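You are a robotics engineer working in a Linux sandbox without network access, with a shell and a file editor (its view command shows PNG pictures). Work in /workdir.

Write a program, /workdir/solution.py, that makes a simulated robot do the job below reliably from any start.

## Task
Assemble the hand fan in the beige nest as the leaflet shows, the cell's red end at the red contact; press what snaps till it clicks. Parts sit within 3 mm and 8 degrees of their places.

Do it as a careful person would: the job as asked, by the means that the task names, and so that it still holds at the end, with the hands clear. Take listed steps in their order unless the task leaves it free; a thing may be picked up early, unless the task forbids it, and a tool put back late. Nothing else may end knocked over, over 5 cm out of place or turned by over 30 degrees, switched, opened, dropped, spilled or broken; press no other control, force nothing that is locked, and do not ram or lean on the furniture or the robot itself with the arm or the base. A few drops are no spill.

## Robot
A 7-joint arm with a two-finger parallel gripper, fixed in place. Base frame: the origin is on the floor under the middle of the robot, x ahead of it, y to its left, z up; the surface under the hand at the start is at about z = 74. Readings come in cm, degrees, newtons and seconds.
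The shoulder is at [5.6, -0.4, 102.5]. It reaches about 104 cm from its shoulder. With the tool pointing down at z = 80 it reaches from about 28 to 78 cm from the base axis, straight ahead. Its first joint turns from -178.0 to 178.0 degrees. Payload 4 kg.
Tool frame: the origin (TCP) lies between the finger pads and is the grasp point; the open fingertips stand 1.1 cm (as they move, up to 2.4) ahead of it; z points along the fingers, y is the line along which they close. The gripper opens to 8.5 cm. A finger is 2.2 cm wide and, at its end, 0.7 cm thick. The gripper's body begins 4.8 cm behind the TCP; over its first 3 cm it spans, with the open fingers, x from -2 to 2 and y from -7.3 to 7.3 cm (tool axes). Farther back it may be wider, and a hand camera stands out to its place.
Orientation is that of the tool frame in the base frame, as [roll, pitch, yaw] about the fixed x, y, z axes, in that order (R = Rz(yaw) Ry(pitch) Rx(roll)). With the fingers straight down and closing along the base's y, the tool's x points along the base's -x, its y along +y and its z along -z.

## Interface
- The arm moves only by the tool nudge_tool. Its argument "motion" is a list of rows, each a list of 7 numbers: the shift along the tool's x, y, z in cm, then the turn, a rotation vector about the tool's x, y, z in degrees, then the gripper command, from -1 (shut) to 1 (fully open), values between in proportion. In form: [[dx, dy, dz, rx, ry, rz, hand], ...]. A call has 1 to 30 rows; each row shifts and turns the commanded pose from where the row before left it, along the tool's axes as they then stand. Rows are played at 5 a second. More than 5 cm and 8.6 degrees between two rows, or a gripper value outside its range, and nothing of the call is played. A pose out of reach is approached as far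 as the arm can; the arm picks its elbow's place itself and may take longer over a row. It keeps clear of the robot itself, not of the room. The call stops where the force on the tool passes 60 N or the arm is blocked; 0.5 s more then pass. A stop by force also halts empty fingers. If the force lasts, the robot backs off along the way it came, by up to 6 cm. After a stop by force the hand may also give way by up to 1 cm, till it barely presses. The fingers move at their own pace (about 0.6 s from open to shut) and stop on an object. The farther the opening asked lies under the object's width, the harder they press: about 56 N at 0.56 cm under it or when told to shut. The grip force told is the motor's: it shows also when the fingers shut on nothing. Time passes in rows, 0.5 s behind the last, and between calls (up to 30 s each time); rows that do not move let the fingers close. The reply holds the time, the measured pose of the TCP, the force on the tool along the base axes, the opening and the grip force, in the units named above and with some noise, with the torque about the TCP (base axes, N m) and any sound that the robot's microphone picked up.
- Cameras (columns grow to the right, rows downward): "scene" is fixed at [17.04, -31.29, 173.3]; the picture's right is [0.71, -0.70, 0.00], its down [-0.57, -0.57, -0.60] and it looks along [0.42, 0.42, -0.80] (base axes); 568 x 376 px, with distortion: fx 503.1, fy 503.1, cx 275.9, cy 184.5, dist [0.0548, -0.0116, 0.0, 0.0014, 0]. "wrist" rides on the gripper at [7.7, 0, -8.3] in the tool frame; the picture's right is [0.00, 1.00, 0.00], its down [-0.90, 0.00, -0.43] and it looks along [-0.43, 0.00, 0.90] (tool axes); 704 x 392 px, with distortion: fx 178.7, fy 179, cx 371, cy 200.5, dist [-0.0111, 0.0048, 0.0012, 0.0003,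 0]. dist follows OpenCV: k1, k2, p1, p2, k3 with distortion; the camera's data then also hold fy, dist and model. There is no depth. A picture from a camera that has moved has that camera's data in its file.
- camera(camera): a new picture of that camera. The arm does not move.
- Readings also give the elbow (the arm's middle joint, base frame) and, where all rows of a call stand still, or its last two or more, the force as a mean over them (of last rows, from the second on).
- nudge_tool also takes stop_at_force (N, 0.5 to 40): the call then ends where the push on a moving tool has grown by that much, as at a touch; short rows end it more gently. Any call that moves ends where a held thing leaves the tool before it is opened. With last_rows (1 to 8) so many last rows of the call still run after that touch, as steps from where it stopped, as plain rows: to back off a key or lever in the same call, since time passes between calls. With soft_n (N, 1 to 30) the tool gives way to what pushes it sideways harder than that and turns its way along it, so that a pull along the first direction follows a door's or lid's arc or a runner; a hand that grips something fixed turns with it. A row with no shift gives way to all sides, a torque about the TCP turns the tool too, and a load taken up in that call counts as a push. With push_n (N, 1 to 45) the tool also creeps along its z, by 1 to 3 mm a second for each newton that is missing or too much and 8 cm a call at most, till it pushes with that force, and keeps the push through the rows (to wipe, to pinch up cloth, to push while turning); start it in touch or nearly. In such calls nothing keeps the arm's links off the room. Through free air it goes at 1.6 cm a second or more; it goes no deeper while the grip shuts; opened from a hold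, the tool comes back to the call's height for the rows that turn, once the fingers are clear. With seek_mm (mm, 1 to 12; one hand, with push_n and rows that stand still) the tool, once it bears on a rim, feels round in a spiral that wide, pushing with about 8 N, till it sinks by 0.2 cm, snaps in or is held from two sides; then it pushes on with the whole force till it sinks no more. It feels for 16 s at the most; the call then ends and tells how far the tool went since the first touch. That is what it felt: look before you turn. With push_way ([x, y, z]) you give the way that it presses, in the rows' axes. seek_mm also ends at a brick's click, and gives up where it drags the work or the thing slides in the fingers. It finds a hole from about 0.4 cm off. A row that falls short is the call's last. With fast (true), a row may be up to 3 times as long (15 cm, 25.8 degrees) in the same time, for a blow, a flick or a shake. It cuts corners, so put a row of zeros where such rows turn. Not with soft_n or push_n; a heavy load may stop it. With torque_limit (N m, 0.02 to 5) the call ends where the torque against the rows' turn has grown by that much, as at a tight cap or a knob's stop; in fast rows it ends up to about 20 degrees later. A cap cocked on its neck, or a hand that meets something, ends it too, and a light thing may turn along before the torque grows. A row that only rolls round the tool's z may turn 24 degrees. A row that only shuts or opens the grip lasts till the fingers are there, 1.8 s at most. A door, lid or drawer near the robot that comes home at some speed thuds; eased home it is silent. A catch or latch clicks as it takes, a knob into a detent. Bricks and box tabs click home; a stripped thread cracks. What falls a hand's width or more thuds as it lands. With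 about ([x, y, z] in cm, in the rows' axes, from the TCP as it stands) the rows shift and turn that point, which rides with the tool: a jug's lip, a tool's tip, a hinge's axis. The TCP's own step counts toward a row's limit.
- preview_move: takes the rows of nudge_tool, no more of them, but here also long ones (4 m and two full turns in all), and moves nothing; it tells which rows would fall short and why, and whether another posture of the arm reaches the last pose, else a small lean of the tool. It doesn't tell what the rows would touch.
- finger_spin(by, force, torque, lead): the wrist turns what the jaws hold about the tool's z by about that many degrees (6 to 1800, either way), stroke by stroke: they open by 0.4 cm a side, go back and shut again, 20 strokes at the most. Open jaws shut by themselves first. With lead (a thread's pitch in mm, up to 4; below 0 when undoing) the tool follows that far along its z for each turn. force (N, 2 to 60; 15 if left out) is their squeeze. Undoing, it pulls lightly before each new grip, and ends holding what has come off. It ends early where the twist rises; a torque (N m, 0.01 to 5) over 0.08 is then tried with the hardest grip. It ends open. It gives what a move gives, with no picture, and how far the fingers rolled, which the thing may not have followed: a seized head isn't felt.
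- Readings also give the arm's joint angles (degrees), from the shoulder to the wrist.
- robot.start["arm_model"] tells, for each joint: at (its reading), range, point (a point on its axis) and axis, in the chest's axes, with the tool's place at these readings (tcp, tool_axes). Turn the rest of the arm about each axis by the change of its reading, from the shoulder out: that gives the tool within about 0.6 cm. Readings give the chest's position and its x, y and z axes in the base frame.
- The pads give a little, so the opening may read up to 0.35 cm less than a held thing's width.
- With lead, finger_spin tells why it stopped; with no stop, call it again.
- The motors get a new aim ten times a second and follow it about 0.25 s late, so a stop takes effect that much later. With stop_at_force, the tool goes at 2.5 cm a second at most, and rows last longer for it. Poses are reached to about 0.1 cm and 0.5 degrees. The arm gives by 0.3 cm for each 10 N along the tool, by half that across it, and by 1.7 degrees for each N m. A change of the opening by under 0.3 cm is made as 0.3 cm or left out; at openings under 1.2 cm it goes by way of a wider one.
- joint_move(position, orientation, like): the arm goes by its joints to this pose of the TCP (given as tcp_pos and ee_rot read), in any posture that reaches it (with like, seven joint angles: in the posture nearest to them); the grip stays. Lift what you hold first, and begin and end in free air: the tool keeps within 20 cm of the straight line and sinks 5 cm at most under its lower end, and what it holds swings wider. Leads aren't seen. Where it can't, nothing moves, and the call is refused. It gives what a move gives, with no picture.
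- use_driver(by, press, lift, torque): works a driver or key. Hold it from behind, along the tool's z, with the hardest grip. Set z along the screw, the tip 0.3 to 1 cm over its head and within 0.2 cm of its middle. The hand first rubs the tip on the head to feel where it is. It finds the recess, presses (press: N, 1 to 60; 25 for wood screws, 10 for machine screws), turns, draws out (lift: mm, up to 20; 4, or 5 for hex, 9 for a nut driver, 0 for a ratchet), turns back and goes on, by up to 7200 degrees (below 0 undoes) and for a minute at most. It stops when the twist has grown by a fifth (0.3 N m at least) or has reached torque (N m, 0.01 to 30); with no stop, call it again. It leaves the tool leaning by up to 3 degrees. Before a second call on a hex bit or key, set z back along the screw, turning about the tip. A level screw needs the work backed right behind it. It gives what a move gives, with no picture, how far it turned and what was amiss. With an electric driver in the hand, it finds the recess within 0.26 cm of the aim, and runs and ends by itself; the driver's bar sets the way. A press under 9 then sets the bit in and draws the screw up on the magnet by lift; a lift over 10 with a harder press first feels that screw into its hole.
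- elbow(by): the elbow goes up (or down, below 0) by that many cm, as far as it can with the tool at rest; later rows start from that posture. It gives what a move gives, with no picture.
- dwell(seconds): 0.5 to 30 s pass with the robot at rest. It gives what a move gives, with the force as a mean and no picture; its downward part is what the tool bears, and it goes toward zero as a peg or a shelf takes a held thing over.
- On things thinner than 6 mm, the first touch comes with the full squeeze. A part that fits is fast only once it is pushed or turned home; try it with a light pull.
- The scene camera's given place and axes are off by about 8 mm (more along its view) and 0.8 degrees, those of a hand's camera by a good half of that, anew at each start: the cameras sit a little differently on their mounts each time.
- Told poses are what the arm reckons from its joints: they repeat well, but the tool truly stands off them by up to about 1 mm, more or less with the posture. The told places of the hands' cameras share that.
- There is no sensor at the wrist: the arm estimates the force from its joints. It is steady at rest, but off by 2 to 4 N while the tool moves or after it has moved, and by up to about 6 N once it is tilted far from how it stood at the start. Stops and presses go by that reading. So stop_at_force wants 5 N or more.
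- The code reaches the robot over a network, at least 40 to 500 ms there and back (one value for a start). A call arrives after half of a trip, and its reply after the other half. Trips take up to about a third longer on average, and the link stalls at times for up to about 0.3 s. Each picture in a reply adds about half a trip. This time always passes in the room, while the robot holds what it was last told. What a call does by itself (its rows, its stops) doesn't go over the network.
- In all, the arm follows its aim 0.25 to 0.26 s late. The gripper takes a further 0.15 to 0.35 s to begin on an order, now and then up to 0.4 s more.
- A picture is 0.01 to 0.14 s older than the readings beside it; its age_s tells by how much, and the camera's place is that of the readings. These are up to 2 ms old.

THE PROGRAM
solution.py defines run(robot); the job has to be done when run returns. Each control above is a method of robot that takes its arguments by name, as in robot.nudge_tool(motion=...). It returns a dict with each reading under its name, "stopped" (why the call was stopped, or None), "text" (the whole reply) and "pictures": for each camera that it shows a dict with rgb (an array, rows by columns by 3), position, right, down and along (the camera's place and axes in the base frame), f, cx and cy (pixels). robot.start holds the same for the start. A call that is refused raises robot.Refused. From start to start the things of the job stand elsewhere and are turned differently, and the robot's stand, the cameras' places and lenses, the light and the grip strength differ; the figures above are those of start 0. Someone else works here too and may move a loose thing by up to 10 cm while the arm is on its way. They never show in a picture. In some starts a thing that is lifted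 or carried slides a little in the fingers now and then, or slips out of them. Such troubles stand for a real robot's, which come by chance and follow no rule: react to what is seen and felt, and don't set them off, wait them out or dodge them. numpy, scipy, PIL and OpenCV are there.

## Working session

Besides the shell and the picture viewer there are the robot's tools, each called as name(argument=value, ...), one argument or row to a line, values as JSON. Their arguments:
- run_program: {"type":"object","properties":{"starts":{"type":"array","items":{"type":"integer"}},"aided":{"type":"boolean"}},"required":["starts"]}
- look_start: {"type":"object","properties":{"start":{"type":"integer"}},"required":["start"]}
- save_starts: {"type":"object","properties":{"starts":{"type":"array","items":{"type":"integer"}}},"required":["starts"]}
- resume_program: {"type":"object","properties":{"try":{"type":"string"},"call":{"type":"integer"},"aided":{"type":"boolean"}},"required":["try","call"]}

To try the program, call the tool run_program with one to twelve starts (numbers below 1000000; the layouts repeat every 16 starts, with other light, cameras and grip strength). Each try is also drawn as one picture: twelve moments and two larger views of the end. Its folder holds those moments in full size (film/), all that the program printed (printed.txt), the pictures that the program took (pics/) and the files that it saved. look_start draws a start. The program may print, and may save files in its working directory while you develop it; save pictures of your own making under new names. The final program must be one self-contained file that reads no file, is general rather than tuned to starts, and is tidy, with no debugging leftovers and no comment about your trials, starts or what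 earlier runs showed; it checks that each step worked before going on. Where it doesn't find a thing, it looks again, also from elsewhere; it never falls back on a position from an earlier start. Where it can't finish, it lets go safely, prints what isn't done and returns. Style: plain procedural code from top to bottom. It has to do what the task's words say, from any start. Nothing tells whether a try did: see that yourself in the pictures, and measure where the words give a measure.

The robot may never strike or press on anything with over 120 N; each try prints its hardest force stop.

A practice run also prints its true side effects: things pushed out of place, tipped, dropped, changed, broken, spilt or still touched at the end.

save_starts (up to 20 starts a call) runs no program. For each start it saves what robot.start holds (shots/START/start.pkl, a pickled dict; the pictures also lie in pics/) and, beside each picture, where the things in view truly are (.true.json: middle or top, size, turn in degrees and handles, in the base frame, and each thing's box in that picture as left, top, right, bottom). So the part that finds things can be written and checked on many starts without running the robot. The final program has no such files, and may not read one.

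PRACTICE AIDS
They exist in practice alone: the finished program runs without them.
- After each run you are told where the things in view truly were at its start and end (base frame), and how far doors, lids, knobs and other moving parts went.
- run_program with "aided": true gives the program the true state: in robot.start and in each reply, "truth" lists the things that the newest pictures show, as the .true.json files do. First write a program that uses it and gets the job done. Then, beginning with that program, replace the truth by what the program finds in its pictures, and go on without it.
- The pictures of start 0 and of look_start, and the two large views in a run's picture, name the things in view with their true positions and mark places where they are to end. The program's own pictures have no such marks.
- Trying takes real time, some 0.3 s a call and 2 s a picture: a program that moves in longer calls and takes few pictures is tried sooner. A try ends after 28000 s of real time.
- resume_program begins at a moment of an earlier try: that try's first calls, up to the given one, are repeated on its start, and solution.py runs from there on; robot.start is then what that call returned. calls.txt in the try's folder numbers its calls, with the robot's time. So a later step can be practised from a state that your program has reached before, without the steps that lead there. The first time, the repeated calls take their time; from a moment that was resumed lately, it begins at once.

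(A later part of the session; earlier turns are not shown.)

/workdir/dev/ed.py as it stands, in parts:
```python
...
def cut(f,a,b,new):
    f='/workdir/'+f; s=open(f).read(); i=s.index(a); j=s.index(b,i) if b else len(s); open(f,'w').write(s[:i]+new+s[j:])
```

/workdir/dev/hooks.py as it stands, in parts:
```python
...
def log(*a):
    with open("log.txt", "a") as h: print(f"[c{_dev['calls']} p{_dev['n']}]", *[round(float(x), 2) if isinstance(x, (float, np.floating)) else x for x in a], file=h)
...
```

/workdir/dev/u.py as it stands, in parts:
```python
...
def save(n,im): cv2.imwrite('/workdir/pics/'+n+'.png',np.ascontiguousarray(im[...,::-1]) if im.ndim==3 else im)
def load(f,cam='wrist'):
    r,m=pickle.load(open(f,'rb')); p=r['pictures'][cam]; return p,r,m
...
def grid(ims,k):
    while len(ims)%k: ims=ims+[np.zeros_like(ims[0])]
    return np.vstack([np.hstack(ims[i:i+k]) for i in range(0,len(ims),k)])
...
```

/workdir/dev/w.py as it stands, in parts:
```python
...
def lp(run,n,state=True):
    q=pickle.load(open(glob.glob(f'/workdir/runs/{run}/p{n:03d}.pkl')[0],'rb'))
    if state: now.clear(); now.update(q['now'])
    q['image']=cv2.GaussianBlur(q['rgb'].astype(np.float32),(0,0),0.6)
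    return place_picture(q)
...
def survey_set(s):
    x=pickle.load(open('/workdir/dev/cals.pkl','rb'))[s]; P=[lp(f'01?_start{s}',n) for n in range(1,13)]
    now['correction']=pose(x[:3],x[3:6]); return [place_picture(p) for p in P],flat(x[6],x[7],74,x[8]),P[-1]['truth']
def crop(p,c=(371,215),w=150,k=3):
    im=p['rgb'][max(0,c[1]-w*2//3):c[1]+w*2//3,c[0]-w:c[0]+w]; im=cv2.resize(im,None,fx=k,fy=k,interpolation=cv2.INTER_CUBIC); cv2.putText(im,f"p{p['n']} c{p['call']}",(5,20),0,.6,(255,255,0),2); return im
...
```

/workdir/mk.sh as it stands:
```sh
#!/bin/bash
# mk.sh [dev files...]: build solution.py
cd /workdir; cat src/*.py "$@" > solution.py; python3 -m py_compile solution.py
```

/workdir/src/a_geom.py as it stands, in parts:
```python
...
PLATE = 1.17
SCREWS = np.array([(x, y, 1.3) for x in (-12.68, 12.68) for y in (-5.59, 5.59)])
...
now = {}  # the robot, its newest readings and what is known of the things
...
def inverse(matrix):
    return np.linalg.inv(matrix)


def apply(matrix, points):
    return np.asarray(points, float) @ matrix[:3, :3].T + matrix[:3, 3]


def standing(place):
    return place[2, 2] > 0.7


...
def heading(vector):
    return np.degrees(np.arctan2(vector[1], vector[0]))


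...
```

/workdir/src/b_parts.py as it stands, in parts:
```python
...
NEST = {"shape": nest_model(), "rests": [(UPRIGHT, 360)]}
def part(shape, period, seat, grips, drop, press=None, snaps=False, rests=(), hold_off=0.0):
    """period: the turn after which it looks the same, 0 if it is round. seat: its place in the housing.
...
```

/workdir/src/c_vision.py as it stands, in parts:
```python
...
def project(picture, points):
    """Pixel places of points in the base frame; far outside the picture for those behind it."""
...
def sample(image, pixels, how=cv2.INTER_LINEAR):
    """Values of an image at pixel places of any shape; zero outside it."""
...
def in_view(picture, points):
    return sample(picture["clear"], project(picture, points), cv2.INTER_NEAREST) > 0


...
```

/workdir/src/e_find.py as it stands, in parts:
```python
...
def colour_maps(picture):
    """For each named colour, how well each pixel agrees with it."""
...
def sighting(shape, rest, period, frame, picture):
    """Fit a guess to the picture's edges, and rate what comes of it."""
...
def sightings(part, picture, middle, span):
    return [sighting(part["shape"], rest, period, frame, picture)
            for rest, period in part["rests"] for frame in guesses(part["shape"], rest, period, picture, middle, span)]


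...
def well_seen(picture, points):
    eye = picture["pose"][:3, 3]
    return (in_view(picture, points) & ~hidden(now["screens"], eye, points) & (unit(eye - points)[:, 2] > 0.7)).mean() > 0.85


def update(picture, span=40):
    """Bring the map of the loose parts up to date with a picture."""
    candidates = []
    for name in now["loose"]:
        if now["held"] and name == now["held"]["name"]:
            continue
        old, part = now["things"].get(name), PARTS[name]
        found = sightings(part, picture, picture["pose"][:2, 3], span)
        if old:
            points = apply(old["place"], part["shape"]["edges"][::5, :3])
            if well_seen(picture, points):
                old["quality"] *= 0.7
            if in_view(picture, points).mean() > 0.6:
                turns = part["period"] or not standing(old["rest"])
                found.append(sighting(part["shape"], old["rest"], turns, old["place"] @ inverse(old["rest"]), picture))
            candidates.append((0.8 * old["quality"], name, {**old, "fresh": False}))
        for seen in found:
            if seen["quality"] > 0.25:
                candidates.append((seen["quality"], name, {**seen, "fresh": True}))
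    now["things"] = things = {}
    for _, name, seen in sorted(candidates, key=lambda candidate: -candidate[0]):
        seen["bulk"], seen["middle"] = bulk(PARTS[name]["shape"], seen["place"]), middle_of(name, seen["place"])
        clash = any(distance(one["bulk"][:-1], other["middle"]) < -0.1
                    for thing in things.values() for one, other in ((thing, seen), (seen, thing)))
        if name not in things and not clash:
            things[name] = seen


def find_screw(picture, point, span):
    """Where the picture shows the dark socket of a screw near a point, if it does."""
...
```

```bash
cd /workdir && cat dev/ed.py && cat dev/s.py && cat dev/w.py && ls runs | tail -8
```

```text
def sub(f,a,b):
    f='/workdir/'+f; s=open(f).read(); assert a in s,(f,a); open(f,'w').write(s.replace(a,b))
def cut(f,a,b,new):
    f='/workdir/'+f; s=open(f).read(); i=s.index(a); j=s.index(b,i) if b else len(s); open(f,'w').write(s[:i]+new+s[j:])
"""summary of a batch: s.py NNN [-v]"""
import sys,glob,re,numpy as np
def nums(t): return [float(x) for x in re.findall(r'-?\d+\.?\d*(?:e-?\d+)?',t)]
S={}
for d in sorted(glob.glob(f'/workdir/runs/{sys.argv[1]}_*'),key=lambda d:int(d.split('start')[1])):
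    L=open(d+'/log.txt').read().split('\n'); part=None; out=[]; takes={}
    for l in L:
        b=l.split('] ',1)[-1]; odd=False; add=lambda k,v:S.setdefault((k,part),[]).append(v)
        if '=====' in l: part=b[6:]; continue
        if '!!' in l and 'heard: snap' not in l: odd=True
        if b.startswith('look for'): odd=True
        if b.startswith('survey') and 'True' not in b: odd=True
        if b.startswith('seen'):
            m=re.search(r'\((True|False), ([\d.]+).*array\(\[([^\]]*)\]\)\)',b)
            odd=not m or m[1]=='False' or float(m[2])<0.4 or np.hypot(*nums(m[3])[:2])>1
        if b.startswith('take'): takes[part]=takes.get(part,0)+1; odd=nums(b)[-1]>0.25
        if b.startswith('gripped'):
            v=nums(b); add('grip w,share,dx,dy',[v[0],*v[2:5]]); odd=v[2]<0.45 or abs(v[3])>0.2
        if b.startswith('  held'):
            v=nums(b); add('held share,dx,dy,dyaw',v[:4]); odd=v[0]<0.4 or np.hypot(v[1],v[2])>0.12
        if b.startswith('    touch'): v=nums(b); add('touch',v[:3])
        if b.startswith('laid'): v=nums(b); odd=abs(v[2])>0.25
        if b.startswith('pressed'): v=nums(b); add('press',v[:4]); odd=abs(v[1])>0.13 or v[2]>44
        if b.startswith('SEATED'):
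            v=nums(b); add('seat share,base,dx,dy',v[:4]); odd=v[0]<0.45 or np.hypot(v[2],v[3])>0.2
        if odd: out.append(f'  {part}: '+re.sub(r'array|\s(?=\s)','',l)[:175])
    print(d.split('/')[-1],open(d+'/printed.txt').read().strip()[-110:],'| takes',{k:v for k,v in takes.items() if v>1+(k in('key','knob','grille'))*2}); print(*out[:int(sys.argv[3]) if len(sys.argv)>3 else 10],sep='\n',end='\n' if out else '')
if '-v' in sys.argv:
    np.set_printoptions(precision=2,suppress=True,linewidth=200)
    for k in sorted({k for k,_ in S}):
        print(k)
        for (kk,p),v in S.items():
            if kk==k: print(f'   {p[:7]:7} n{len(v)}',np.mean(v,0),np.std(v,0))
"""offline helpers on top of src"""
import sys,os,glob,pickle,time; sys.path.insert(0,'/workdir/dev')
from u import save,grid,NAMES
for _f in sorted(glob.glob('/workdir/src/*.py')): exec(compile(open(_f).read(),_f,'exec'))
np.set_printoptions(precision=3,suppress=True,linewidth=170)
def lp(run,n,state=True):
    q=pickle.load(open(glob.glob(f'/workdir/runs/{run}/p{n:03d}.pkl')[0],'rb'))
    if state: now.clear(); now.update(q['now'])
    q['image']=cv2.GaussianBlur(q['rgb'].astype(np.float32),(0,0),0.6)
    return place_picture(q)
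def masked(p):
    im=p['rgb'].copy(); c=cv2.findContours(p['clear'],cv2.RETR_LIST,1)[0]; cv2.drawContours(im,c,-1,(0,255,0),1); return im
def survey_set(s):
    x=pickle.load(open('/workdir/dev/cals.pkl','rb'))[s]; P=[lp(f'01?_start{s}',n) for n in range(1,13)]
    now['correction']=pose(x[:3],x[3:6]); return [place_picture(p) for p in P],flat(x[6],x[7],74,x[8]),P[-1]['truth']
def crop(p,c=(371,215),w=150,k=3):
    im=p['rgb'][max(0,c[1]-w*2//3):c[1]+w*2//3,c[0]-w:c[0]+w]; im=cv2.resize(im,None,fx=k,fy=k,interpolation=cv2.INTER_CUBIC); cv2.putText(im,f"p{p['n']} c{p['call']}",(5,20),0,.6,(255,255,0),2); return im
def sheet(run,ns,cols=4,**k): save('t',grid([crop(lp(run,n),**k) for n in ns],cols))
def show(pic,shape,place,size=400,others=(),box=None,text=''):
    pts,px,nm=visible_edges(shape,place,pic,others)
    if len(px)==0: return np.zeros((size,size,3),np.uint8)
    lo,hi=px.min(0),px.max(0); c=(lo+hi)/2; w=(hi-lo).max()*1.2+10
    if box is not None: c=project(pic,apply(place,box[0])); w=box[1]
    k=size/w; M=np.array([[k,0,size/2-k*c[0]],[0,k,size/2-k*c[1]]])
    im=cv2.warpAffine(np.ascontiguousarray(pic['rgb']),M,(size,size),flags=cv2.INTER_CUBIC); im=(255*(im/255)**.75).astype(np.uint8)
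    off,st=find_edges(pic,px,nm,1.2)
    for p,o,s in zip(px,off,st):
        q=M@[*p,1]; cv2.circle(im,(int(round(q[0]*16)),int(round(q[1]*16))),18,(0,255,0) if abs(o)<0.8 and s>6 else (255,0,0),-1,cv2.LINE_AA,4)
    cv2.putText(im,f"p{pic.get('n')} {text}",(4,16),0,.5,(255,255,0),1); return im
015_start16
015_start17
015_start18
015_start19
016_start16
016_start17
016_start18
016_start19
```

```bash
cd /workdir && python3 - <<'EOF'
exec(open('dev/ed.py').read())
cut('src/e_find.py','        if old:\n            points','    now["things"] = things = {}','''        candidates += [(seen["quality"], name, {**seen, "fresh": True}) for seen in found if seen["quality"] > 0.25]
        if old:
            points = apply(old["place"], part["shape"]["edges"][::5, :3])
            if well_seen(picture, points):
                old["quality"] *= 0.7
            candidates.append((0.8 * old["quality"], name, {**old, "fresh": False}))
            if in_view(picture, points).mean() > 0.6:
                turns = part["period"] or not standing(old["rest"])
                again = sighting(part["shape"], old["rest"], turns, old["place"] @ inverse(old["rest"]), picture)
                if again["quality"] > 0.3:
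                    again["quality"] = max(again["quality"], 0.81 * old["quality"])
                    candidates.append((again["quality"], name, {**again, "fresh": True}))
''')
EOF
./mk.sh dev/hooks.py; grep -n -A12 "lay at" runs/016_start16/log.txt | grep -B6 -A6 "2.16" | cut -c1-170
```

```text
--
81:[c218 p53] lay at [ 65.198 -17.09   74.   ] -16.0 [14.641 -3.933]
82-[c221 p54] laid [ 0.09 -0.01 -0.01]
83-[c225 p55] seen cover (True, 0.93, array([ 65.312, -17.101,  74.875]), array([ 0.114, -0.012, -0.   ])) TRUE [65.2, -17.0] foot 74.0 yaw -16.0 tilt 0
84-[c227 p55] take True 2.3 -15.99 [-0. -0.] miss 0.04
85-[c229 p56] gripped 3.99 38.0 0.86 [-0.035  0.047] [-0.605  0.05   2.743] [0.  0.  0.1]
86-[c231 p57]   held 0.94 [0.004 0.   ] -0.07 base 0.85 [-0.  0.] -0.01 err [-0.06 -0.    2.16] TRUE [-0.17 -0.  ] foot 2.1 yaw -90.0 tilt 0
87-[c233 p57]     touch [0.02 0.01 0.18] F [-2.1, 2.8, 0.1] w 3.99 stop
88-[c242 p57]       !! heard: snap
89-[c242 p57] pressed 0.16 -0.02 26 [-4.3, 1.2, 27.9] True
90-[c246 p58] SEATED cover 0.96 0.76 [-0.032 -0.058] -0.42 housing [ 0.158 -0.019] 0.05 TRUE [-0.11 -0.08] foot 0.0 yaw -90.0 tilt 0
91-[c246 p58] ===== key
92-[c248 p59] seen key (True, 0.58, array([55.582,  0.964, 74.59 ]), array([-0.349,  0.182, -0.   ])) TRUE [55.5, 1.0] foot 74.0 yaw -135.0 tilt 90
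--
116-[c305 p73] laid [ 0.04  0.03 -0.02]
117-[c309 p74] seen knob (True, 0.87, array([67.182, -8.493, 74.7  ]), array([0.185, 0.135, 0.   ])) TRUE [67.1, -8.5] foot 73.9 yaw -8.0 tilt 90
118-[c313 p76] bore 0.85 {1: 0.14898384, -1: 0.7288988} [-0.023 -0.062  0.   ] -97.78
119-[c316 p76] take None None 82.22 [ 8.118 59.448] miss 0.09
120-[c318 p77] gripped 1.41 33.7 0.81 [0.019 0.011] [0.28  0.046 3.548] [-0.2  0.   0. ]
121:[c318 p77] lay at [ 66.245 -12.891  74.   ] 78.0 [ -6.161 -29.312]
122-[c322 p78] laid [-0.02  0.03  2.16]
123-[c326 p79] seen knob (True, 1.0, array([ 66.203, -12.862,  74.96 ]), array([-0.042,  0.029,  0.   ])) TRUE [66.1, -12.8] foot 74.0 yaw 71.0 tilt 0
124-[c328 p79] take True 2.82 -11.98 [-0. -0.] miss 0.06
125-[c330 p80] gripped 1.41 33.8 0.81 [-0.055  0.023] [-0.084  0.019  3.612] [0. 0. 0.]
126-[c332 p81]   held 0.67 [-0.014 -0.006] -0.0 base 0.82 [-0.009  0.018] 0.02 err [0.05 0.06 2.25] TRUE [-0.1   0.01] foot 2.2 yaw 173.0 tilt 0
127-[c334 p81]     touch [-0.01  0.02  0.12] F [-0.9, 1.8, 1.7] w 1.41 stop
128-[c342 p81]       !! heard: snap
```

```bash
cd /workdir && awk '/^#32[0-3] /{p=1} /^#324 /{p=0} p' runs/016_start16/replies.txt | grep -v -e chest -e elbow | cut -c1-220
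```

```text
time_s: 553.0
tcp_pos: [66.45, -11.27, 80.8]
ee_rot: [179.6, 30.0, 77.8]
contact_force: [-0.7, 0.5, -2.5]
ft_torque: [-0.17, -0.09, -0.03]
gripper_width: 1.41
grip_force: 32.8
joint angles: [8.3, 60.2, 11.5, 60.4, 20.6, 68.5, 67.0]
out of reach, approached as far as the arm can: row 1
#322 nudge_tool {'motion': 13, 'stop_at_force': 5}
time_s: 554.9
tcp_pos: [66.42, -11.28, 79.37]
ee_rot: [179.6, 29.9, 77.8]
contact_force: [-1.4, 2.3, -1.1]
ft_torque: [-0.41, -0.14, 0.03]
gripper_width: 1.41
grip_force: 33.6
joint angles: [8.4, 61.3, 11.6, 60.9, 20.6, 67.0, 66.3]
joints allow a turn about the tool's z of: [280.0, -120.0]
stopped in row 6: the force on the tool changed by as much as was asked; the commanded pose now lies on the row's line, as far along as the tool got
#323 nudge_tool {'motion': 3}
time_s: 556.5
tcp_pos: [66.43, -11.28, 79.37]
ee_rot: [179.6, 30.0, 77.8]
contact_force: [-1.3, 2.2, -1.1]
mean force: [-1.33, 2.17, -1.03]
ft_torque: [-0.41, -0.11, 0.03]
gripper_width: 2.56
grip_force: 0.1
joint angles: [8.4, 61.3, 11.6, 60.9, 20.6, 67.1, 66.3]
joints allow a turn about the tool's z of: [280.0, -120.0]
```

run_program(
  starts=[16,17,19,20,21,22],
  aided=true,
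)

```text
start 16: the program ran to its end; ended at 792 s after 511 calls; force stops 0; side effects: none; picture: runs/017_start16/film.png
truly, at the start (base frame, cm): fan housing middle [54.1, 38.3, 75.5], turned 161.0 degrees; circuit board middle [40.1, -7.4, 74.9], turned 159.0 degrees; red contact middle [78.0, 2.3, 74.9], turned -122.0 degrees; black contact middle [72.0, -5.1, 74.9], turned 113.0 degrees; battery cell middle [67.1, -16.3, 74.9], turned -55.0 degrees; charging port middle [73.1, 15.2, 75.0], turned 93.0 degrees; fan motor middle [69.7, 0.0, 75.2], turned 57.0 degrees; small rotor middle [74.5, 23.4, 74.8], turned -69.0 degrees; front grille middle [76.0, 58.2, 75.0], turned -169.0 degrees; centre cap middle [47.1, 14.0, 74.6], turned 163.0 degrees; long cover middle [78.7, -21.4, 74.8], turned -37.0 degrees; speed knob middle [77.9, 6.6, 74.7], turned 117.0 degrees; power key middle [55.5, 1.0, 74.6], turned -135.0 degrees
truly, at the end (base frame, cm): 
Not fitted: key, knob, grille, cap

start 17: the program ran to its end; ended at 825 s after 469 calls; force stops 0; side effects: none; picture: runs/017_start17/film.png
truly, at the start (base frame, cm): fan housing middle [39.1, 23.3, 75.5], turned 139.0 degrees; circuit board middle [74.0, -29.1, 74.9], turned 167.0 degrees; red contact middle [72.0, -8.4, 74.9], turned 37.0 degrees; black contact middle [68.5, -22.5, 74.9], turned 112.0 degrees; battery cell middle [69.7, -37.1, 74.9], turned 90.0 degrees; charging port middle [58.6, -40.0, 75.0], turned 50.0 degrees; fan motor middle [69.6, 24.7, 75.2], turned 29.0 degrees; small rotor middle [64.9, 13.2, 74.8], turned 162.0 degrees; front grille middle [81.4, 31.6, 75.0], turned -56.0 degrees; centre cap middle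 [64.0, -28.8, 74.6], turned -139.0 degrees; long cover middle [43.3, -30.9, 74.8], turned 114.0 degrees; speed knob middle [49.6, -48.4, 74.7], turned 92.0 degrees; power key middle [55.2, -22.6, 74.6], turned -118.0 degrees; leaflet middle [86.5, -2.7, 87.3], turned -90.0 degrees
truly, at the end (base frame, cm): fan housing middle [53.8, -4.2, 76.7], turned -90.0 degrees; small rotor middle [53.9, 2.8, 77.8], turned -121.0 degrees; front grille middle [53.8, 2.8, 78.9], turned 11.0 degrees; centre cap middle [53.8, 2.8, 79.6], turned -17.0 degrees; long cover middle [53.8, -9.2, 77.1], turned -89.0 degrees; speed knob middle [53.8, -3.5, 77.9], turned 15.0 degrees; power key middle [53.8, -5.2, 77.7], turned 141.0 degrees; leaflet middle [86.5, -2.7, 87.3], turned -90.0 degrees
The fan is assembled.

start 19: the program ran to its end; ended at 709 s after 375 calls; force stops 0; side effects: none; picture: runs/017_start19/film.png
truly, at the start (base frame, cm): fan housing middle [49.4, 53.2, 75.5], turned 63.0 degrees; circuit board middle [69.0, 12.5, 74.9], turned 2.0 degrees; red contact middle [56.0, -5.4, 74.9], turned 7.0 degrees; black contact middle [67.5, 2.3, 74.9], turned 72.0 degrees; battery cell middle [51.5, -18.3, 74.9], turned -139.0 degrees; charging port middle [57.9, -24.9, 75.0], turned 66.0 degrees; fan motor middle [44.1, 20.2, 75.2], turned -38.0 degrees; small rotor middle [62.4, 29.4, 74.8], turned -32.0 degrees; front grille middle [71.1, 55.3, 75.0], turned 48.0 degrees; centre cap middle [65.6, -2.7, 74.6], turned -173.0 degrees; long cover middle [70.2, -20.8, 74.8], turned 102.0 degrees; speed knob middle [63.9, -32.1, 74.7], turned 1.0 degrees; power key middle [45.9, -17.7, 74.6], turned 29.0 degrees
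truly, at the end (base frame, cm): fan housing middle [53.7, 10.8, 76.7], turned -90.0 degrees; small rotor middle [53.7, 17.9, 77.8], turned 31.0 degrees; front grille middle [53.7, 17.8, 78.9], turned 99.0 degrees; centre cap middle [53.7, 17.8, 79.6], turned -80.0 degrees; long cover middle [53.7, 5.8, 77.1], turned -90.0 degrees; speed knob middle [53.7, 11.6, 77.9], turned -167.0 degrees; power key middle [53.7, 9.9, 77.7], turned 96.0 degrees; leaflet middle [86.7, 11.7, 87.3], turned -89.0 degrees
The fan is assembled.

start 20: the program ran to its end; ended at 68 s after 30 calls; force stops 0; side effects: none; picture: runs/017_start20/film.png
truly, at the start (base frame, cm): fan housing middle [40.6, 25.6, 75.5], turned 6.0 degrees; circuit board middle [51.6, -34.1, 74.9], turned -124.0 degrees; red contact middle [63.3, 2.1, 74.9], turned -29.0 degrees; black contact middle [65.8, -6.6, 74.9], turned 48.0 degrees; battery cell middle [74.4, -34.0, 74.9], turned -143.0 degrees; charging port middle [58.3, -11.4, 75.0], turned 159.0 degrees; fan motor middle [66.0, 39.6, 75.2], turned 60.0 degrees; small rotor middle [66.2, 30.1, 74.8], turned 97.0 degrees; front grille middle [77.1, 52.1, 75.0], turned -19.0 degrees; centre cap middle [66.5, 12.0, 74.6], turned -82.0 degrees; long cover middle [53.6, -17.9, 74.8], turned 0.0 degrees; speed knob middle [43.0, -8.5, 74.7], turned 93.0 degrees; power key middle [45.1, -32.5, 74.6], turned 133.0 degrees
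truly, at the end (base frame, cm): fan housing middle [40.6, 25.6, 75.5], turned 6.0 degrees; circuit board middle [51.6, -34.1, 74.9], turned -124.0 degrees; red contact middle [63.3, 2.1, 74.9], turned -29.0 degrees; black contact middle [65.8, -6.6, 74.9], turned 48.0 degrees; battery cell middle [74.4, -34.0, 74.9], turned -143.0 degrees; charging port middle [58.3, -11.4, 75.0], turned 159.0 degrees; small rotor middle [66.2, 30.1, 74.8], turned 97.0 degrees; front grille middle [77.1, 52.1, 75.0], turned -19.0 degrees; centre cap middle [66.5, 12.0, 74.6], turned -82.0 degrees; long cover middle [53.6, -17.9, 74.8], turned 0.0 degrees; speed knob middle [43.0, -8.5, 74.7], turned 93.0 degrees; power key middle [45.1, -32.5, 74.6], turned 133.0 degrees; leaflet middle [85.9, 7.7, 87.3], turned -86.0 degrees
Not fitted: housing, motor, rotor, board, port, black contact, red contact, cell, cover, key, knob, grille, cap

start 21: the program ran to its end; ended at 869 s after 429 calls; force stops 0; side effects: none; picture: runs/017_start21/film.png
truly, at the start (base frame, cm): fan housing middle [64.7, 42.0, 75.5], turned -89.0 degrees; circuit board middle [58.4, -31.8, 74.9], turned 39.0 degrees; red contact middle [71.5, -3.5, 74.9], turned -59.0 degrees; black contact middle [72.6, -16.0, 74.9], turned 1.0 degrees; battery cell middle [63.9, -10.4, 74.9], turned -165.0 degrees; charging port middle [81.8, -17.0, 75.0], turned -49.0 degrees; fan motor middle [49.6, 10.1, 75.2], turned -80.0 degrees; small rotor middle [49.5, 39.7, 74.8], turned 156.0 degrees; front grille middle [81.1, 49.1, 75.0], turned 129.0 degrees; centre cap middle [73.9, 23.7, 74.6], turned 69.0 degrees; long cover middle [51.6, -13.3, 74.8], turned 70.0 degrees; speed knob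 middle [43.6, -21.7, 74.7], turned -15.0 degrees; power key middle [45.8, 1.3, 74.6], turned -88.0 degrees
truly, at the end (base frame, cm): fan housing middle [58.8, 10.9, 76.7], turned -90.0 degrees; small rotor middle [58.8, 17.7, 77.8], turned -156.0 degrees; front grille middle [58.8, 17.9, 78.9], turned -174.0 degrees; centre cap middle [58.8, 17.9, 79.6], turned 139.0 degrees; long cover middle [58.8, 5.8, 77.1], turned -90.0 degrees; speed knob middle [58.8, 11.5, 77.9], turned 103.0 degrees; power key middle [58.8, 9.8, 77.7], turned 59.0 degrees; leaflet middle [91.8, 8.3, 87.3], turned -92.0 degrees
The fan is assembled.

start 22: the program ran to its end; ended at 242 s after 100 calls; force stops 0; side effects: none; picture: runs/017_start22/film.png
truly, at the start (base frame, cm): fan housing middle [37.7, 24.4, 75.5], turned 128.0 degrees; circuit board middle [44.0, -36.0, 74.9], turned 112.0 degrees; red contact middle [62.9, -9.6, 74.9], turned 88.0 degrees; black contact middle [65.3, -5.3, 74.9], turned 113.0 degrees; battery cell middle [71.5, -17.9, 74.9], turned -21.0 degrees; charging port middle [51.1, -23.0, 75.0], turned -38.0 degrees; fan motor middle [60.4, 39.5, 75.2], turned 38.0 degrees; small rotor middle [63.1, 24.7, 74.8], turned 43.0 degrees; front grille middle [71.0, 52.9, 75.0], turned -19.0 degrees; centre cap middle [53.3, -12.5, 74.6], turned -85.0 degrees; long cover middle [41.3, -3.1, 74.8], turned -60.0 degrees; speed knob middle [43.7, -13.8, 74.7], turned -25.0 degrees; power key middle [41.0, -24.4, 74.6], turned 107.0 degrees
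truly, at the end (base frame, cm): fan housing middle [44.2, 17.9, 76.9], turned 173.0 degrees; circuit board middle [44.0, -36.0, 74.9], turned 112.0 degrees; red contact middle [62.9, -9.6, 74.9], turned 88.0 degrees; black contact middle [65.3, -5.3, 74.9], turned 113.0 degrees; battery cell middle [71.5, -17.9, 74.9], turned -21.0 degrees; charging port middle [51.1, -23.0, 75.0], turned -38.0 degrees; fan motor middle [60.4, 39.5, 75.2], turned 38.0 degrees; small rotor middle [63.1, 24.7, 74.8], turned 43.0 degrees; front grille middle [71.0, 52.9, 75.0], turned -19.0 degrees; centre cap middle [53.3, -12.5, 74.6], turned -85.0 degrees; long cover middle [41.3, -3.1, 74.8], turned -60.0 degrees; speed knob middle [43.7, -13.8, 74.7], turned -25.0 degrees; power key middle [41.0, -24.4, 74.6], turned 107.0 degrees
Not fitted: housing, motor, rotor, board, port, black contact, red contact, cell, cover, key, knob, grille, cap
```

```bash
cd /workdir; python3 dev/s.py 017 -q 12
```

```text
017_start16 Not fitted: key, knob, grille, cap | takes {'rotor': 2, 'red contact': 2, 'cover': 2, 'key': 10}
  key: [c289 p71] !! nudged [-0.07 0.02 0.77] F [-1.0, 1.1, 10.8] w 1.15 
  key: [c295 p72] !! nudged [0.03 0.09 0.76] F [-2.1, 1.6, 11.4] w 1.15 
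  key: [c301 p73] !! nudged [-0.01 0.02 0.78] F [-1.1, 2.4, 10.2] w 1.15 
  key: [c318 p77] !! nudged [-0.04 0.09 0.77] F [-1.1, 2.2, 10.3] w 1.15 
  key: [c324 p78] !! nudged [0.02 0.1 0.77] F [-1.6, 1.0, 10.6] w 1.15 
  key: [c330 p79] !! nudged [-0.05 0.1 0.76] F [-1.5, 2.4, 10.4] w 1.15 
  key: [c347 p83] !! nudged [-0.05 0.07 0.78] F [-1.5, 2.0, 11.2] w 1.15 
  key: [c353 p84] !! nudged [-0. 0.07 0.79] F [-2.1, 1.0, 10.5] w 1.15 
  key: [c359 p85] !! nudged [-0.04 0.11 0.8 ] F [-1.8, 1.5, 11.1] w 1.15 
  key: [c376 p89] !! nudged [-0.09 0.06 0.77] F [-1.5, 0.9, 10.6] w 1.15 
  key: [c382 p90] !! nudged [-0.02 0.11 0.76] F [0.2, 1.0, 9.6] w 1.15 
  key: [c388 p91] !! nudged [-0.04 0.08 0.76] F [-0.1, 2.4, 10.9] w 1.15 
017_start17 The fan is assembled. | takes {'motor': 2, 'board': 3, 'cell': 2, 'key': 4, 'knob': 6}
  motor: [c52 p19] !! stopped in row 13: the held thing left the tool; the commanded pose is now the measured one
  motor: [c54 p20] look for motor 0.74
  board: [c108 p30] gripped 0.72 0.1 0.05 [0.045 0.004] [-0.16 0.021 3.041] [ 0. 0. -0.]
  board: [c112 p31] seen board (True, 0.71, ([ 76.868, -35.163, 74.927]), ([ 2.867, -6.217, 0. ])) TRUE [76.9, -35.3] foot 74.0 yaw 170.0 tilt 0
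  board: [c134 p37] !! nudged [0.02 0.06 0.62] F [-1.3, -2.7, 10.8] w 1.2 
  knob: [c363 p87] !! stopped in row 7: the held thing left the tool; the commanded pose is now the measured one
  knob: [c365 p88] look for knob 0.76
017_start19 The fan is assembled. | takes {}
017_start20 ot fitted: housing, motor, rotor, board, port, black contact, red contact, cell, cover, key, knob, grille, cap | takes {}
  None: [c29 p13] survey False [0.1572381781259066, 0.09656961660420871] [54.737 6.375 74. ] -86.91 {'cell': 0.89, 'port': 0.77, 'motor': 0.71, 'key': 0.7, 'board': 0.68, 'cover': 0.6
017_start21 The fan is assembled. | takes {'housing': 2, 'board': 2, 'port': 2, 'cap': 2}
  board: [c112 p30] gripped 0.68 0.1 0.06 [-0.028 0.004] [-0.031 -0.02 2.958] [ 0. 0. -0.]
  board: [c116 p31] seen board (True, 0.8, ([ 52.05 , -25.745, 74.927]), ([-6.398, 6.082, -0. ])) TRUE [52.0, -25.7] foot 74.0 yaw 39.0 tilt 0
  grille: [c341 p80] seen grille (False, 0.74, ([81.126, 49.031, 75.08 ]), ([0., 0., 0.])) TRUE [81.1, 49.1] foot 74.0 yaw 129.0 tilt 0
  grille: [c343 p81] look for grille 0.9
  grille: [c345 p82] seen grille (False, 0.9, ([81.181, 49.059, 75.08 ]), ([0., 0., 0.])) TRUE [81.1, 49.1] foot 74.0 yaw 129.0 tilt 0
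  grille: [c347 p83] look for grille 0.92
  grille: [c349 p84] seen grille (False, 0.92, ([81.195, 49.059, 75.08 ]), ([0., 0., 0.])) TRUE [81.1, 49.1] foot 74.0 yaw 129.0 tilt 0
  grille: [c351 p85] look for grille 0.88
  grille: [c353 p86] seen grille (False, 0.88, ([81.178, 49.058, 75.08 ]), ([0., 0., 0.])) TRUE [81.1, 49.1] foot 74.0 yaw 129.0 tilt 0
  grille: [c355 p87] look for grille 0.9
  grille: [c357 p88] seen grille (False, 0.9, ([81.189, 49.061, 75.08 ]), ([0., 0., 0.])) TRUE [81.1, 49.1] foot 74.0 yaw 129.0 tilt 0
  grille: [c359 p89] look for grille 0.91
017_start22 ot fitted: housing, motor, rotor, board, port, black contact, red contact, cell, cover, key, knob, grille, cap | takes {}
  housing: [c37 p15] !! stopped in row 11: the held thing left the tool; the commanded pose is now the measured one
  housing: [c40 p16] look for housing 0.25
  housing: [c43 p17] look for housing 0.27
  housing: [c45 p18] look for housing 0.41
  housing: [c47 p19] seen housing (False, 0.29, ([45.249, 17.756, 75.725]), ([0., 0., 0.])) TRUE [44.2, 17.9] foot 73.8 yaw 173.0 tilt 8
  housing: [c50 p20] look for housing None
  housing: [c53 p21] look for housing 0.27
  housing: [c55 p22] look for housing 0.37
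  housing: [c57 p23] seen housing (False, 0.26, ([44.772, 17.495, 75.725]), ([0., 0., 0.])) TRUE [44.2, 17.9] foot 73.8 yaw 173.0 tilt 8
  housing: [c60 p24] look for housing 0.29
  housing: [c63 p25] look for housing 0.34
  housing: [c66 p26] look for housing 0.47
```

```bash
cd /workdir && awk '/===== key/{p=1} p' runs/017_start16/log.txt | head -32 | cut -c1-170; echo; grep -n "seen grille\|look for grille" runs/017_start21/log.txt | tail -3 | cut -c1-150; sed -n 1,12p runs/017_start22/log.txt | cut -c1-200
```

```text
[c249 p60] ===== key
[c251 p61] seen key (True, 0.57, array([55.552,  0.902, 74.59 ]), array([ 0.006, -0.035,  0.   ])) TRUE [55.5, 1.0] foot 74.0 yaw -135.0 tilt 90
[c253 p61] take False 0.23 44.69 [-5.688 -5.626] miss 0.05
[c255 p62] gripped 1.15 33.9 0.8 [-0.023  0.038] [0.669 0.046 2.038] [ 0.5  0.  -0. ]
[c255 p62] lay at [51.856 -5.816 74.59 ] -68.0 [-2.992  7.453]
[c258 p63] laid [ 0.06  0.   -0.04]
[c262 p64] seen key (True, 0.78, array([52.161, -6.576, 74.59 ]), array([ 0.02 , -0.039,  0.   ])) TRUE [52.1, -6.5] foot 73.9 yaw -159.0 tilt 90
[c266 p66] bore 0.83 {1: 0.18027085, -1: 0.19955379} [ 0.021 -0.095  0.   ] -69.29
[c269 p66] take None None 110.71 [-21.215  56.124] miss 0.03
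[c271 p67] gripped 1.2 37.8 0.86 [0.052 0.013] [-0.113  0.02   3.361] [-0.1  0.   0. ]
[c271 p67] lay at [51.573 -9.772 74.   ] -12.0 [-29.25    6.148]
[c275 p68] laid [0.01 0.01 0.06]
[c280 p69] seen key (True, 0.57, array([51.627, -9.794, 74.775]), array([ 0.054, -0.022, -0.   ])) TRUE [51.6, -9.7] foot 74.0 yaw -2.0 tilt 180
[c282 p69] take True 2.67 -12.01 [-0. -0.] miss 0.07
[c284 p70] gripped 1.15 37.6 0.89 [-0.055 -0.009] [-0.099  0.02   3.5  ] [0. 0. 0.]
[c286 p71]   held 1.0 [ 0.022 -0.019] -0.0 base 0.83 [0.022 0.078] -0.06 err [0.   0.02 1.62] TRUE [-0.12 -0.06] foot 1.6 yaw 100.0 tilt 180
[c288 p71]     touch [-0.05 -0.01  0.78] F [-1.0, 1.2, -0.3] w 1.15 stop
[c289 p71]     !! nudged [-0.07  0.02  0.77] F [-1.0, 1.1, 10.8] w 1.15 
[c292 p72]   held 1.0 [ 0.02  -0.021] 0.0 base 0.82 [ 0.032 -0.073] -0.11 err [-0.05  0.03  1.73] TRUE [-0.25 -0.07] foot 1.7 yaw 100.0 tilt 180
[c294 p72]     touch [0.06 0.06 0.77] F [-2.2, 1.9, 1.5] w 1.15 stop
[c295 p72]     !! nudged [0.03 0.09 0.76] F [-2.1, 1.6, 11.4] w 1.15 
[c298 p73]   held 0.89 [ 0.02  -0.022] -0.0 base 0.8 [-0.009 -0.024] -0.02 err [-0.    0.03  1.74] TRUE [-0.14 -0.04] foot 1.7 yaw 100.0 tilt 180
[c300 p73]     touch [-0.01 -0.01  0.79] F [-0.9, -0.1, 0.6] w 1.15 stop
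[c301 p73]     !! nudged [-0.01  0.02  0.78] F [-1.1, 2.4, 10.2] w 1.15 
[c302 p73] lay at [47.099 22.065 74.   ] 28.0 [0.178 0.206]
[c305 p74] laid [-0.02  0.06 -0.02]
[c309 p75] seen key (True, 0.55, array([47.064, 22.147, 74.775]), array([-0.035,  0.082,  0.   ])) TRUE [47.0, 22.3] foot 74.0 yaw 38.0 tilt 180
[c311 p75] take True 2.51 28.11 [ 0. -0.] miss 0.05
[c313 p76] gripped 1.15 37.5 0.84 [-0.057  0.028] [-0.014 -0.001  3.472] [0. 0. 0.]
[c315 p77]   held 0.95 [0.033 0.011] 0.0 base 0.78 [-0.001 -0.003] -0.02 err [ 0.02 -0.05  1.74] TRUE [-0.14 -0.14] foot 1.7 yaw 100.0 tilt 180
[c317 p77]     touch [-0.02  0.07  0.78] F [-1.4, 2.4, 1.9] w 1.15 stop
[c318 p77]     !! nudged [-0.04  0.09  0.77] F [-1.1, 2.2, 10.3] w 1.15 

135:[c359 p89] look for grille 0.91
136:[c361 p90] seen grille (True, 0.74, array([81.16 , 49.095, 75.08 ]), array([-0.006,  0.019,  0.   ])) TRUE [81.1, 49.1] foot 74.0 yaw 129.0 tilt 0
141:[c372 p93] seen grille (True, 0.68, array([58.296, 32.874, 75.08 ]), array([0.117, 0.019, 0.   ])) TRUE [58.2, 32.9] foot 74.0 yaw 128.0 tilt 0
[c30 p13] survey True [0.6363897671744754, 0.35804597701149427] [53.9    5.923 74.   ] -89.85 {'cap': 0.81, 'port': 0.7, 'red contact': 0.7, 'grille': 0.84, 'cover': 0.64, 'key': 0.76, 'black contact'
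[c30 p13] ===== housing
[c32 p14] seen housing (True, 0.53, array([37.862, 24.365, 75.725]), array([0.107, 0.028, 0.   ])) TRUE [37.7, 24.4] foot 74.0 yaw 128.0 tilt 0
[c34 p14] take True 1.95 -52.71 [-0. -0.] miss 0.1
[c36 p15] gripped 4.0 31.5 0.71 [-0.035  0.017] [6.346 0.035 2.428] [ 0.   0.  -0.6]
[c37 p15]       !! stopped in row 11: the held thing left the tool; the commanded pose is now the measured one
[c40 p16] look for housing 0.25
[c43 p17] look for housing 0.27
[c45 p18] look for housing 0.41
[c47 p19] seen housing (False, 0.29, array([45.249, 17.756, 75.725]), array([0., 0., 0.])) TRUE [44.2, 17.9] foot 73.8 yaw 173.0 tilt 8
[c50 p20] look for housing None
[c53 p21] look for housing 0.27
```

View /workdir/runs/017_start22/film.png

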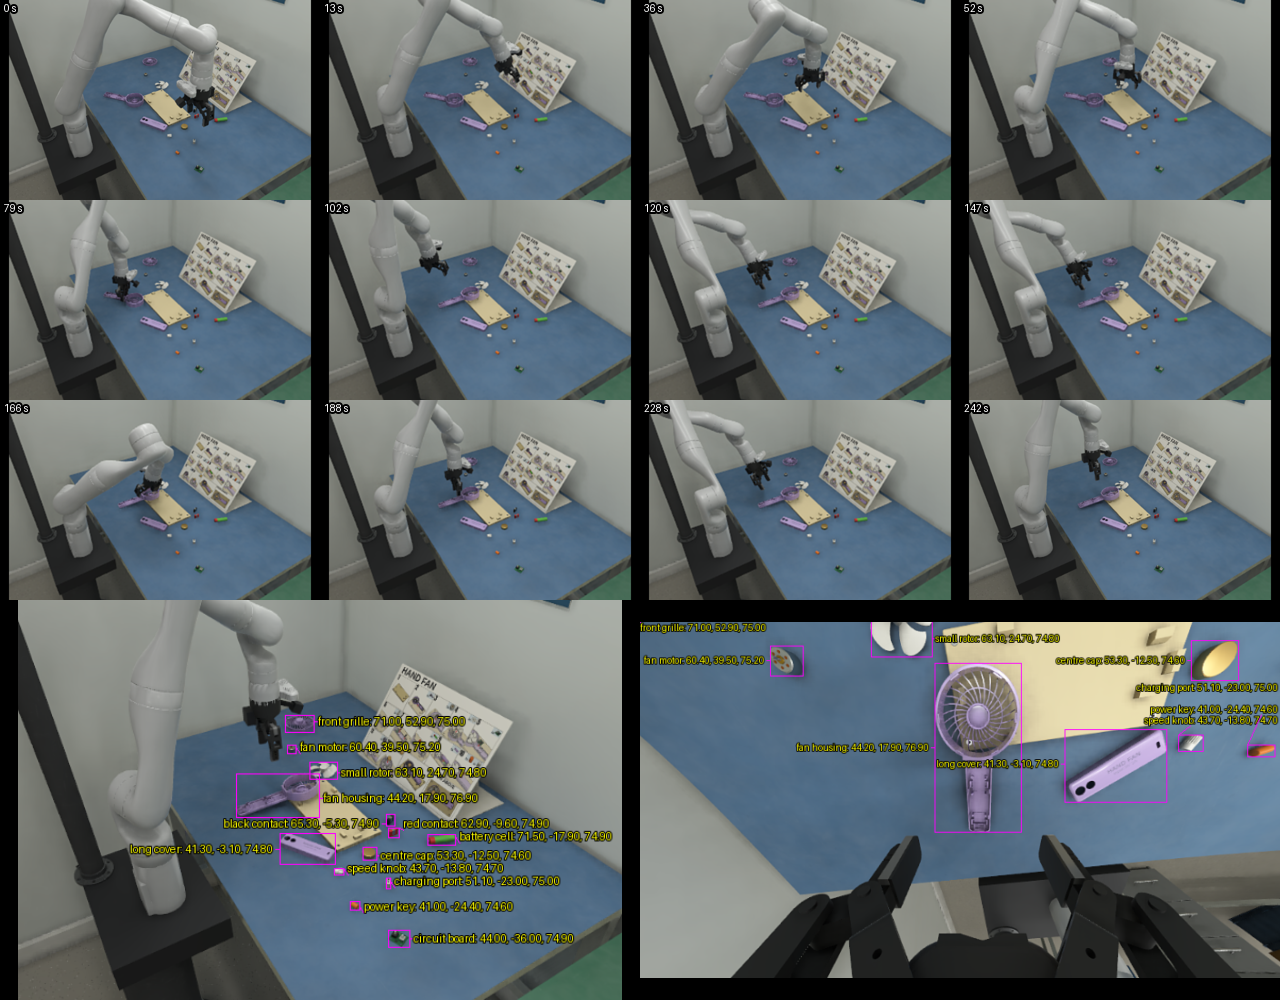

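```bash
cd /workdir && cat > dev/t.py <<'EOF'
exec(open('/workdir/dev/w.py').read())
ims=[]
for run,ns in (('017_start16',(65,66,69,70)),):
    for n in ns:
        p=lp(run,n); t=now['things']['key']; c=project(p,t['middle']).astype(int); ims.append(crop(p,c=tuple(c),w=30,k=6))
for n in (7,8,9,10):
    p=lp('017_start20',n); ims.append(cv2.resize(p['rgb'],(360,240)))
save('t',grid(ims,4))
EOF
python3 dev/t.py; cut -c1-300 runs/017_start20/log.txt | head -3
```

```text
[c29 p13] survey False [0.1572381781259066, 0.09656961660420871] [54.737  6.375 74.   ] -86.91 {'cell': 0.89, 'port': 0.77, 'motor': 0.71, 'key': 0.7, 'board': 0.68, 'cover': 0.68, 'rotor': 0.64, 'housing': 0.61, 'black contact': 0.56, 'cap': 0.53, 'red contact': 0.38, 'grille': 0.45, 'knob': 0.15}
```

View /workdir/pics/t.png

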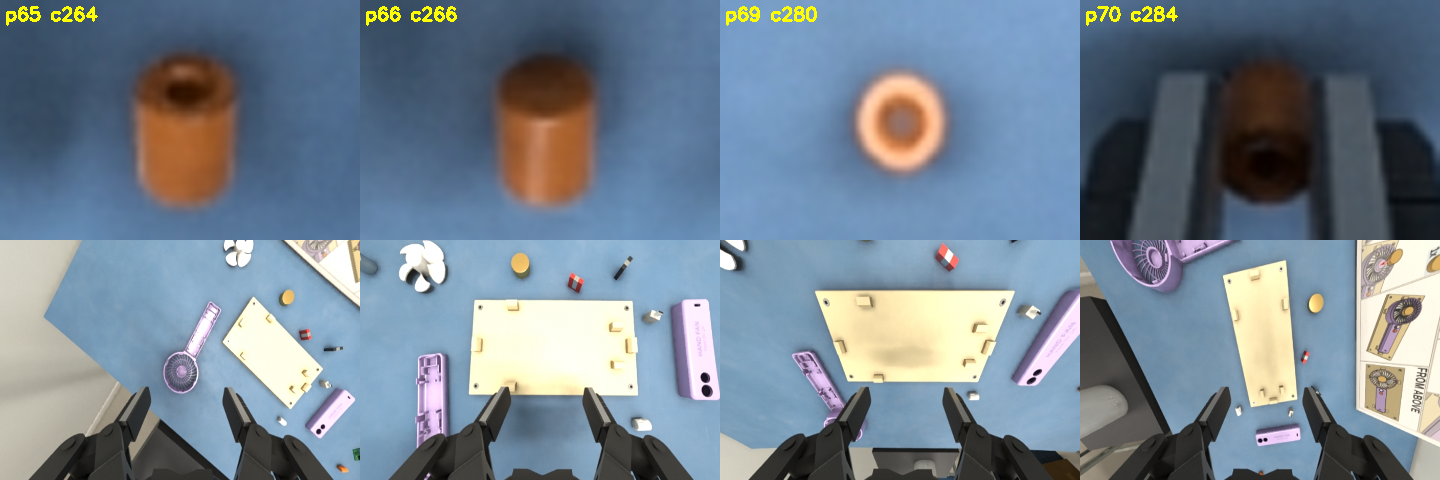

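```bash
cd /workdir && cat > dev/t.py <<'EOF'
exec(open('/workdir/dev/w.py').read())
P=[lp('017_start20',n) for n in range(1,14)]
print('nest',now['nest'][:3,3],heading(now['nest'][:3,0]))
for p in P[:7]:
    for s in sightings(NEST,p,(55,5),25): print(p['n'],s['place'][:2,3],round(heading(s['place'][:3,0]),1),round(s['quality'],2))
views=P[7:]
for v in views:
    print([None if (x:=find_screw(v,s,1.3)) is None else (x-project(v,s)).round(1).tolist() for s in apply(now['nest'],SCREWS)])
x=pickle.load(open('/workdir/dev/cals.pkl','rb'))[20]; print(x)
EOF
python3 dev/t.py
```

```text
nest [54.641  7.065 74.   ] -90.05508801577452
1 [54.641  7.065] -90.1 0.19
1 [54.643  4.261] 89.9 0.07
1 [54.657 14.22 ] -90.1 0.05
2 [55.121  6.741] 89.9 0.12
2 [55.123  9.094] -90.1 0.08
4 [54.634  5.983] -90.6 0.08
4 [53.448 -1.785] 89.6 0.05
4 [57.319 -0.965] 139.2 0.01
[[-2.3, 12.8], [-1.2, 2.5], None, [5.5, -10.6]]
[[3.3, 7.5], [2.2, 4.2], [-7.0, -10.1], [8.5, -17.3]]
[[-9.9, 5.2], [-7.5, 5.0], [5.6, -8.7], [2.7, -4.8]]
[None, [-9.3, -3.0], [12.7, 2.3], None]
[[5.8, -3.4], None, None, [-10.9, 1.3]]
[[3.8, -10.9], [-2.5, -5.1], None, [-10.6, 2.5]]
[  0.435  -0.164   1.215  -0.231  -0.194  -0.285  53.795   5.863 -90.005]
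```

```bash
cd /workdir && cat > dev/t.py <<'EOF'
exec(open('/workdir/dev/w.py').read())
import glob
for s in range(16,32):
    P,nest,T=survey_set(s); p=P[7]; colour_maps(p)
    px=project(p,apply(nest,[(x,y,PLATE) for x in(-9,-3,3,9) for y in (-4,0,4)])); v=sample(p['image'],px)
    l=np.log((v+12)/(now['table colour']+12))
    print(s,now['table colour'].round(),np.median(v,0).round(),v.max(0).round(),np.median(np.c_[l[:,0]-l[:,1],l[:,2]-l[:,1],l.mean(1)],0).round(2))
EOF
python3 dev/t.py
```

```text
16 [106. 142. 181.] [221. 216. 182.] [250. 246. 216.] [ 0.29 -0.38  0.36]
17 [ 86. 110. 134.] [188. 175. 137.] [222. 207. 165.] [ 0.29 -0.4   0.39]
18 [ 90. 114. 138.] [232. 211. 165.] [241. 219. 173.] [ 0.3  -0.41  0.54]
19 [ 81. 106. 131.] [175. 166. 131.] [202. 192. 153.] [ 0.29 -0.41  0.37]
20 [133. 166. 193.] [255. 244. 187.] [255. 255. 222.] [ 0.25 -0.39  0.31]
21 [ 98. 130. 157.] [215. 206. 162.] [248. 238. 190.] [ 0.29 -0.41  0.39]
22 [ 85. 116. 146.] [225. 217. 176.] [232. 226. 187.] [ 0.3  -0.4   0.55]
23 [ 98. 123. 150.] [213. 195. 156.] [229. 213. 174.] [ 0.29 -0.4   0.39]
24 [ 83. 109. 127.] [182. 171. 129.] [212. 203. 156.] [ 0.29 -0.4   0.38]
25 [ 83. 111. 137.] [184. 175. 140.] [214. 203. 165.] [ 0.3  -0.41  0.39]
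26 [ 99. 120. 138.] [214. 192. 145.] [223. 204. 162.] [ 0.28 -0.38  0.4 ]
27 [ 76.  97. 119.] [166. 151. 118.] [190. 176. 139.] [ 0.3  -0.4   0.37]
28 [ 76.  97. 118.] [173. 158. 122.] [197. 181. 143.] [ 0.3  -0.41  0.41]
29 [ 75.  99. 126.] [169. 159. 129.] [197. 185. 152.] [ 0.29 -0.41  0.39]
30 [ 87. 108. 126.] [188. 169. 126.] [217. 195. 148.] [ 0.29 -0.41  0.37]
31 [ 97. 125. 146.] [213. 199. 150.] [243. 230. 177.] [ 0.29 -0.41  0.4 ]
```

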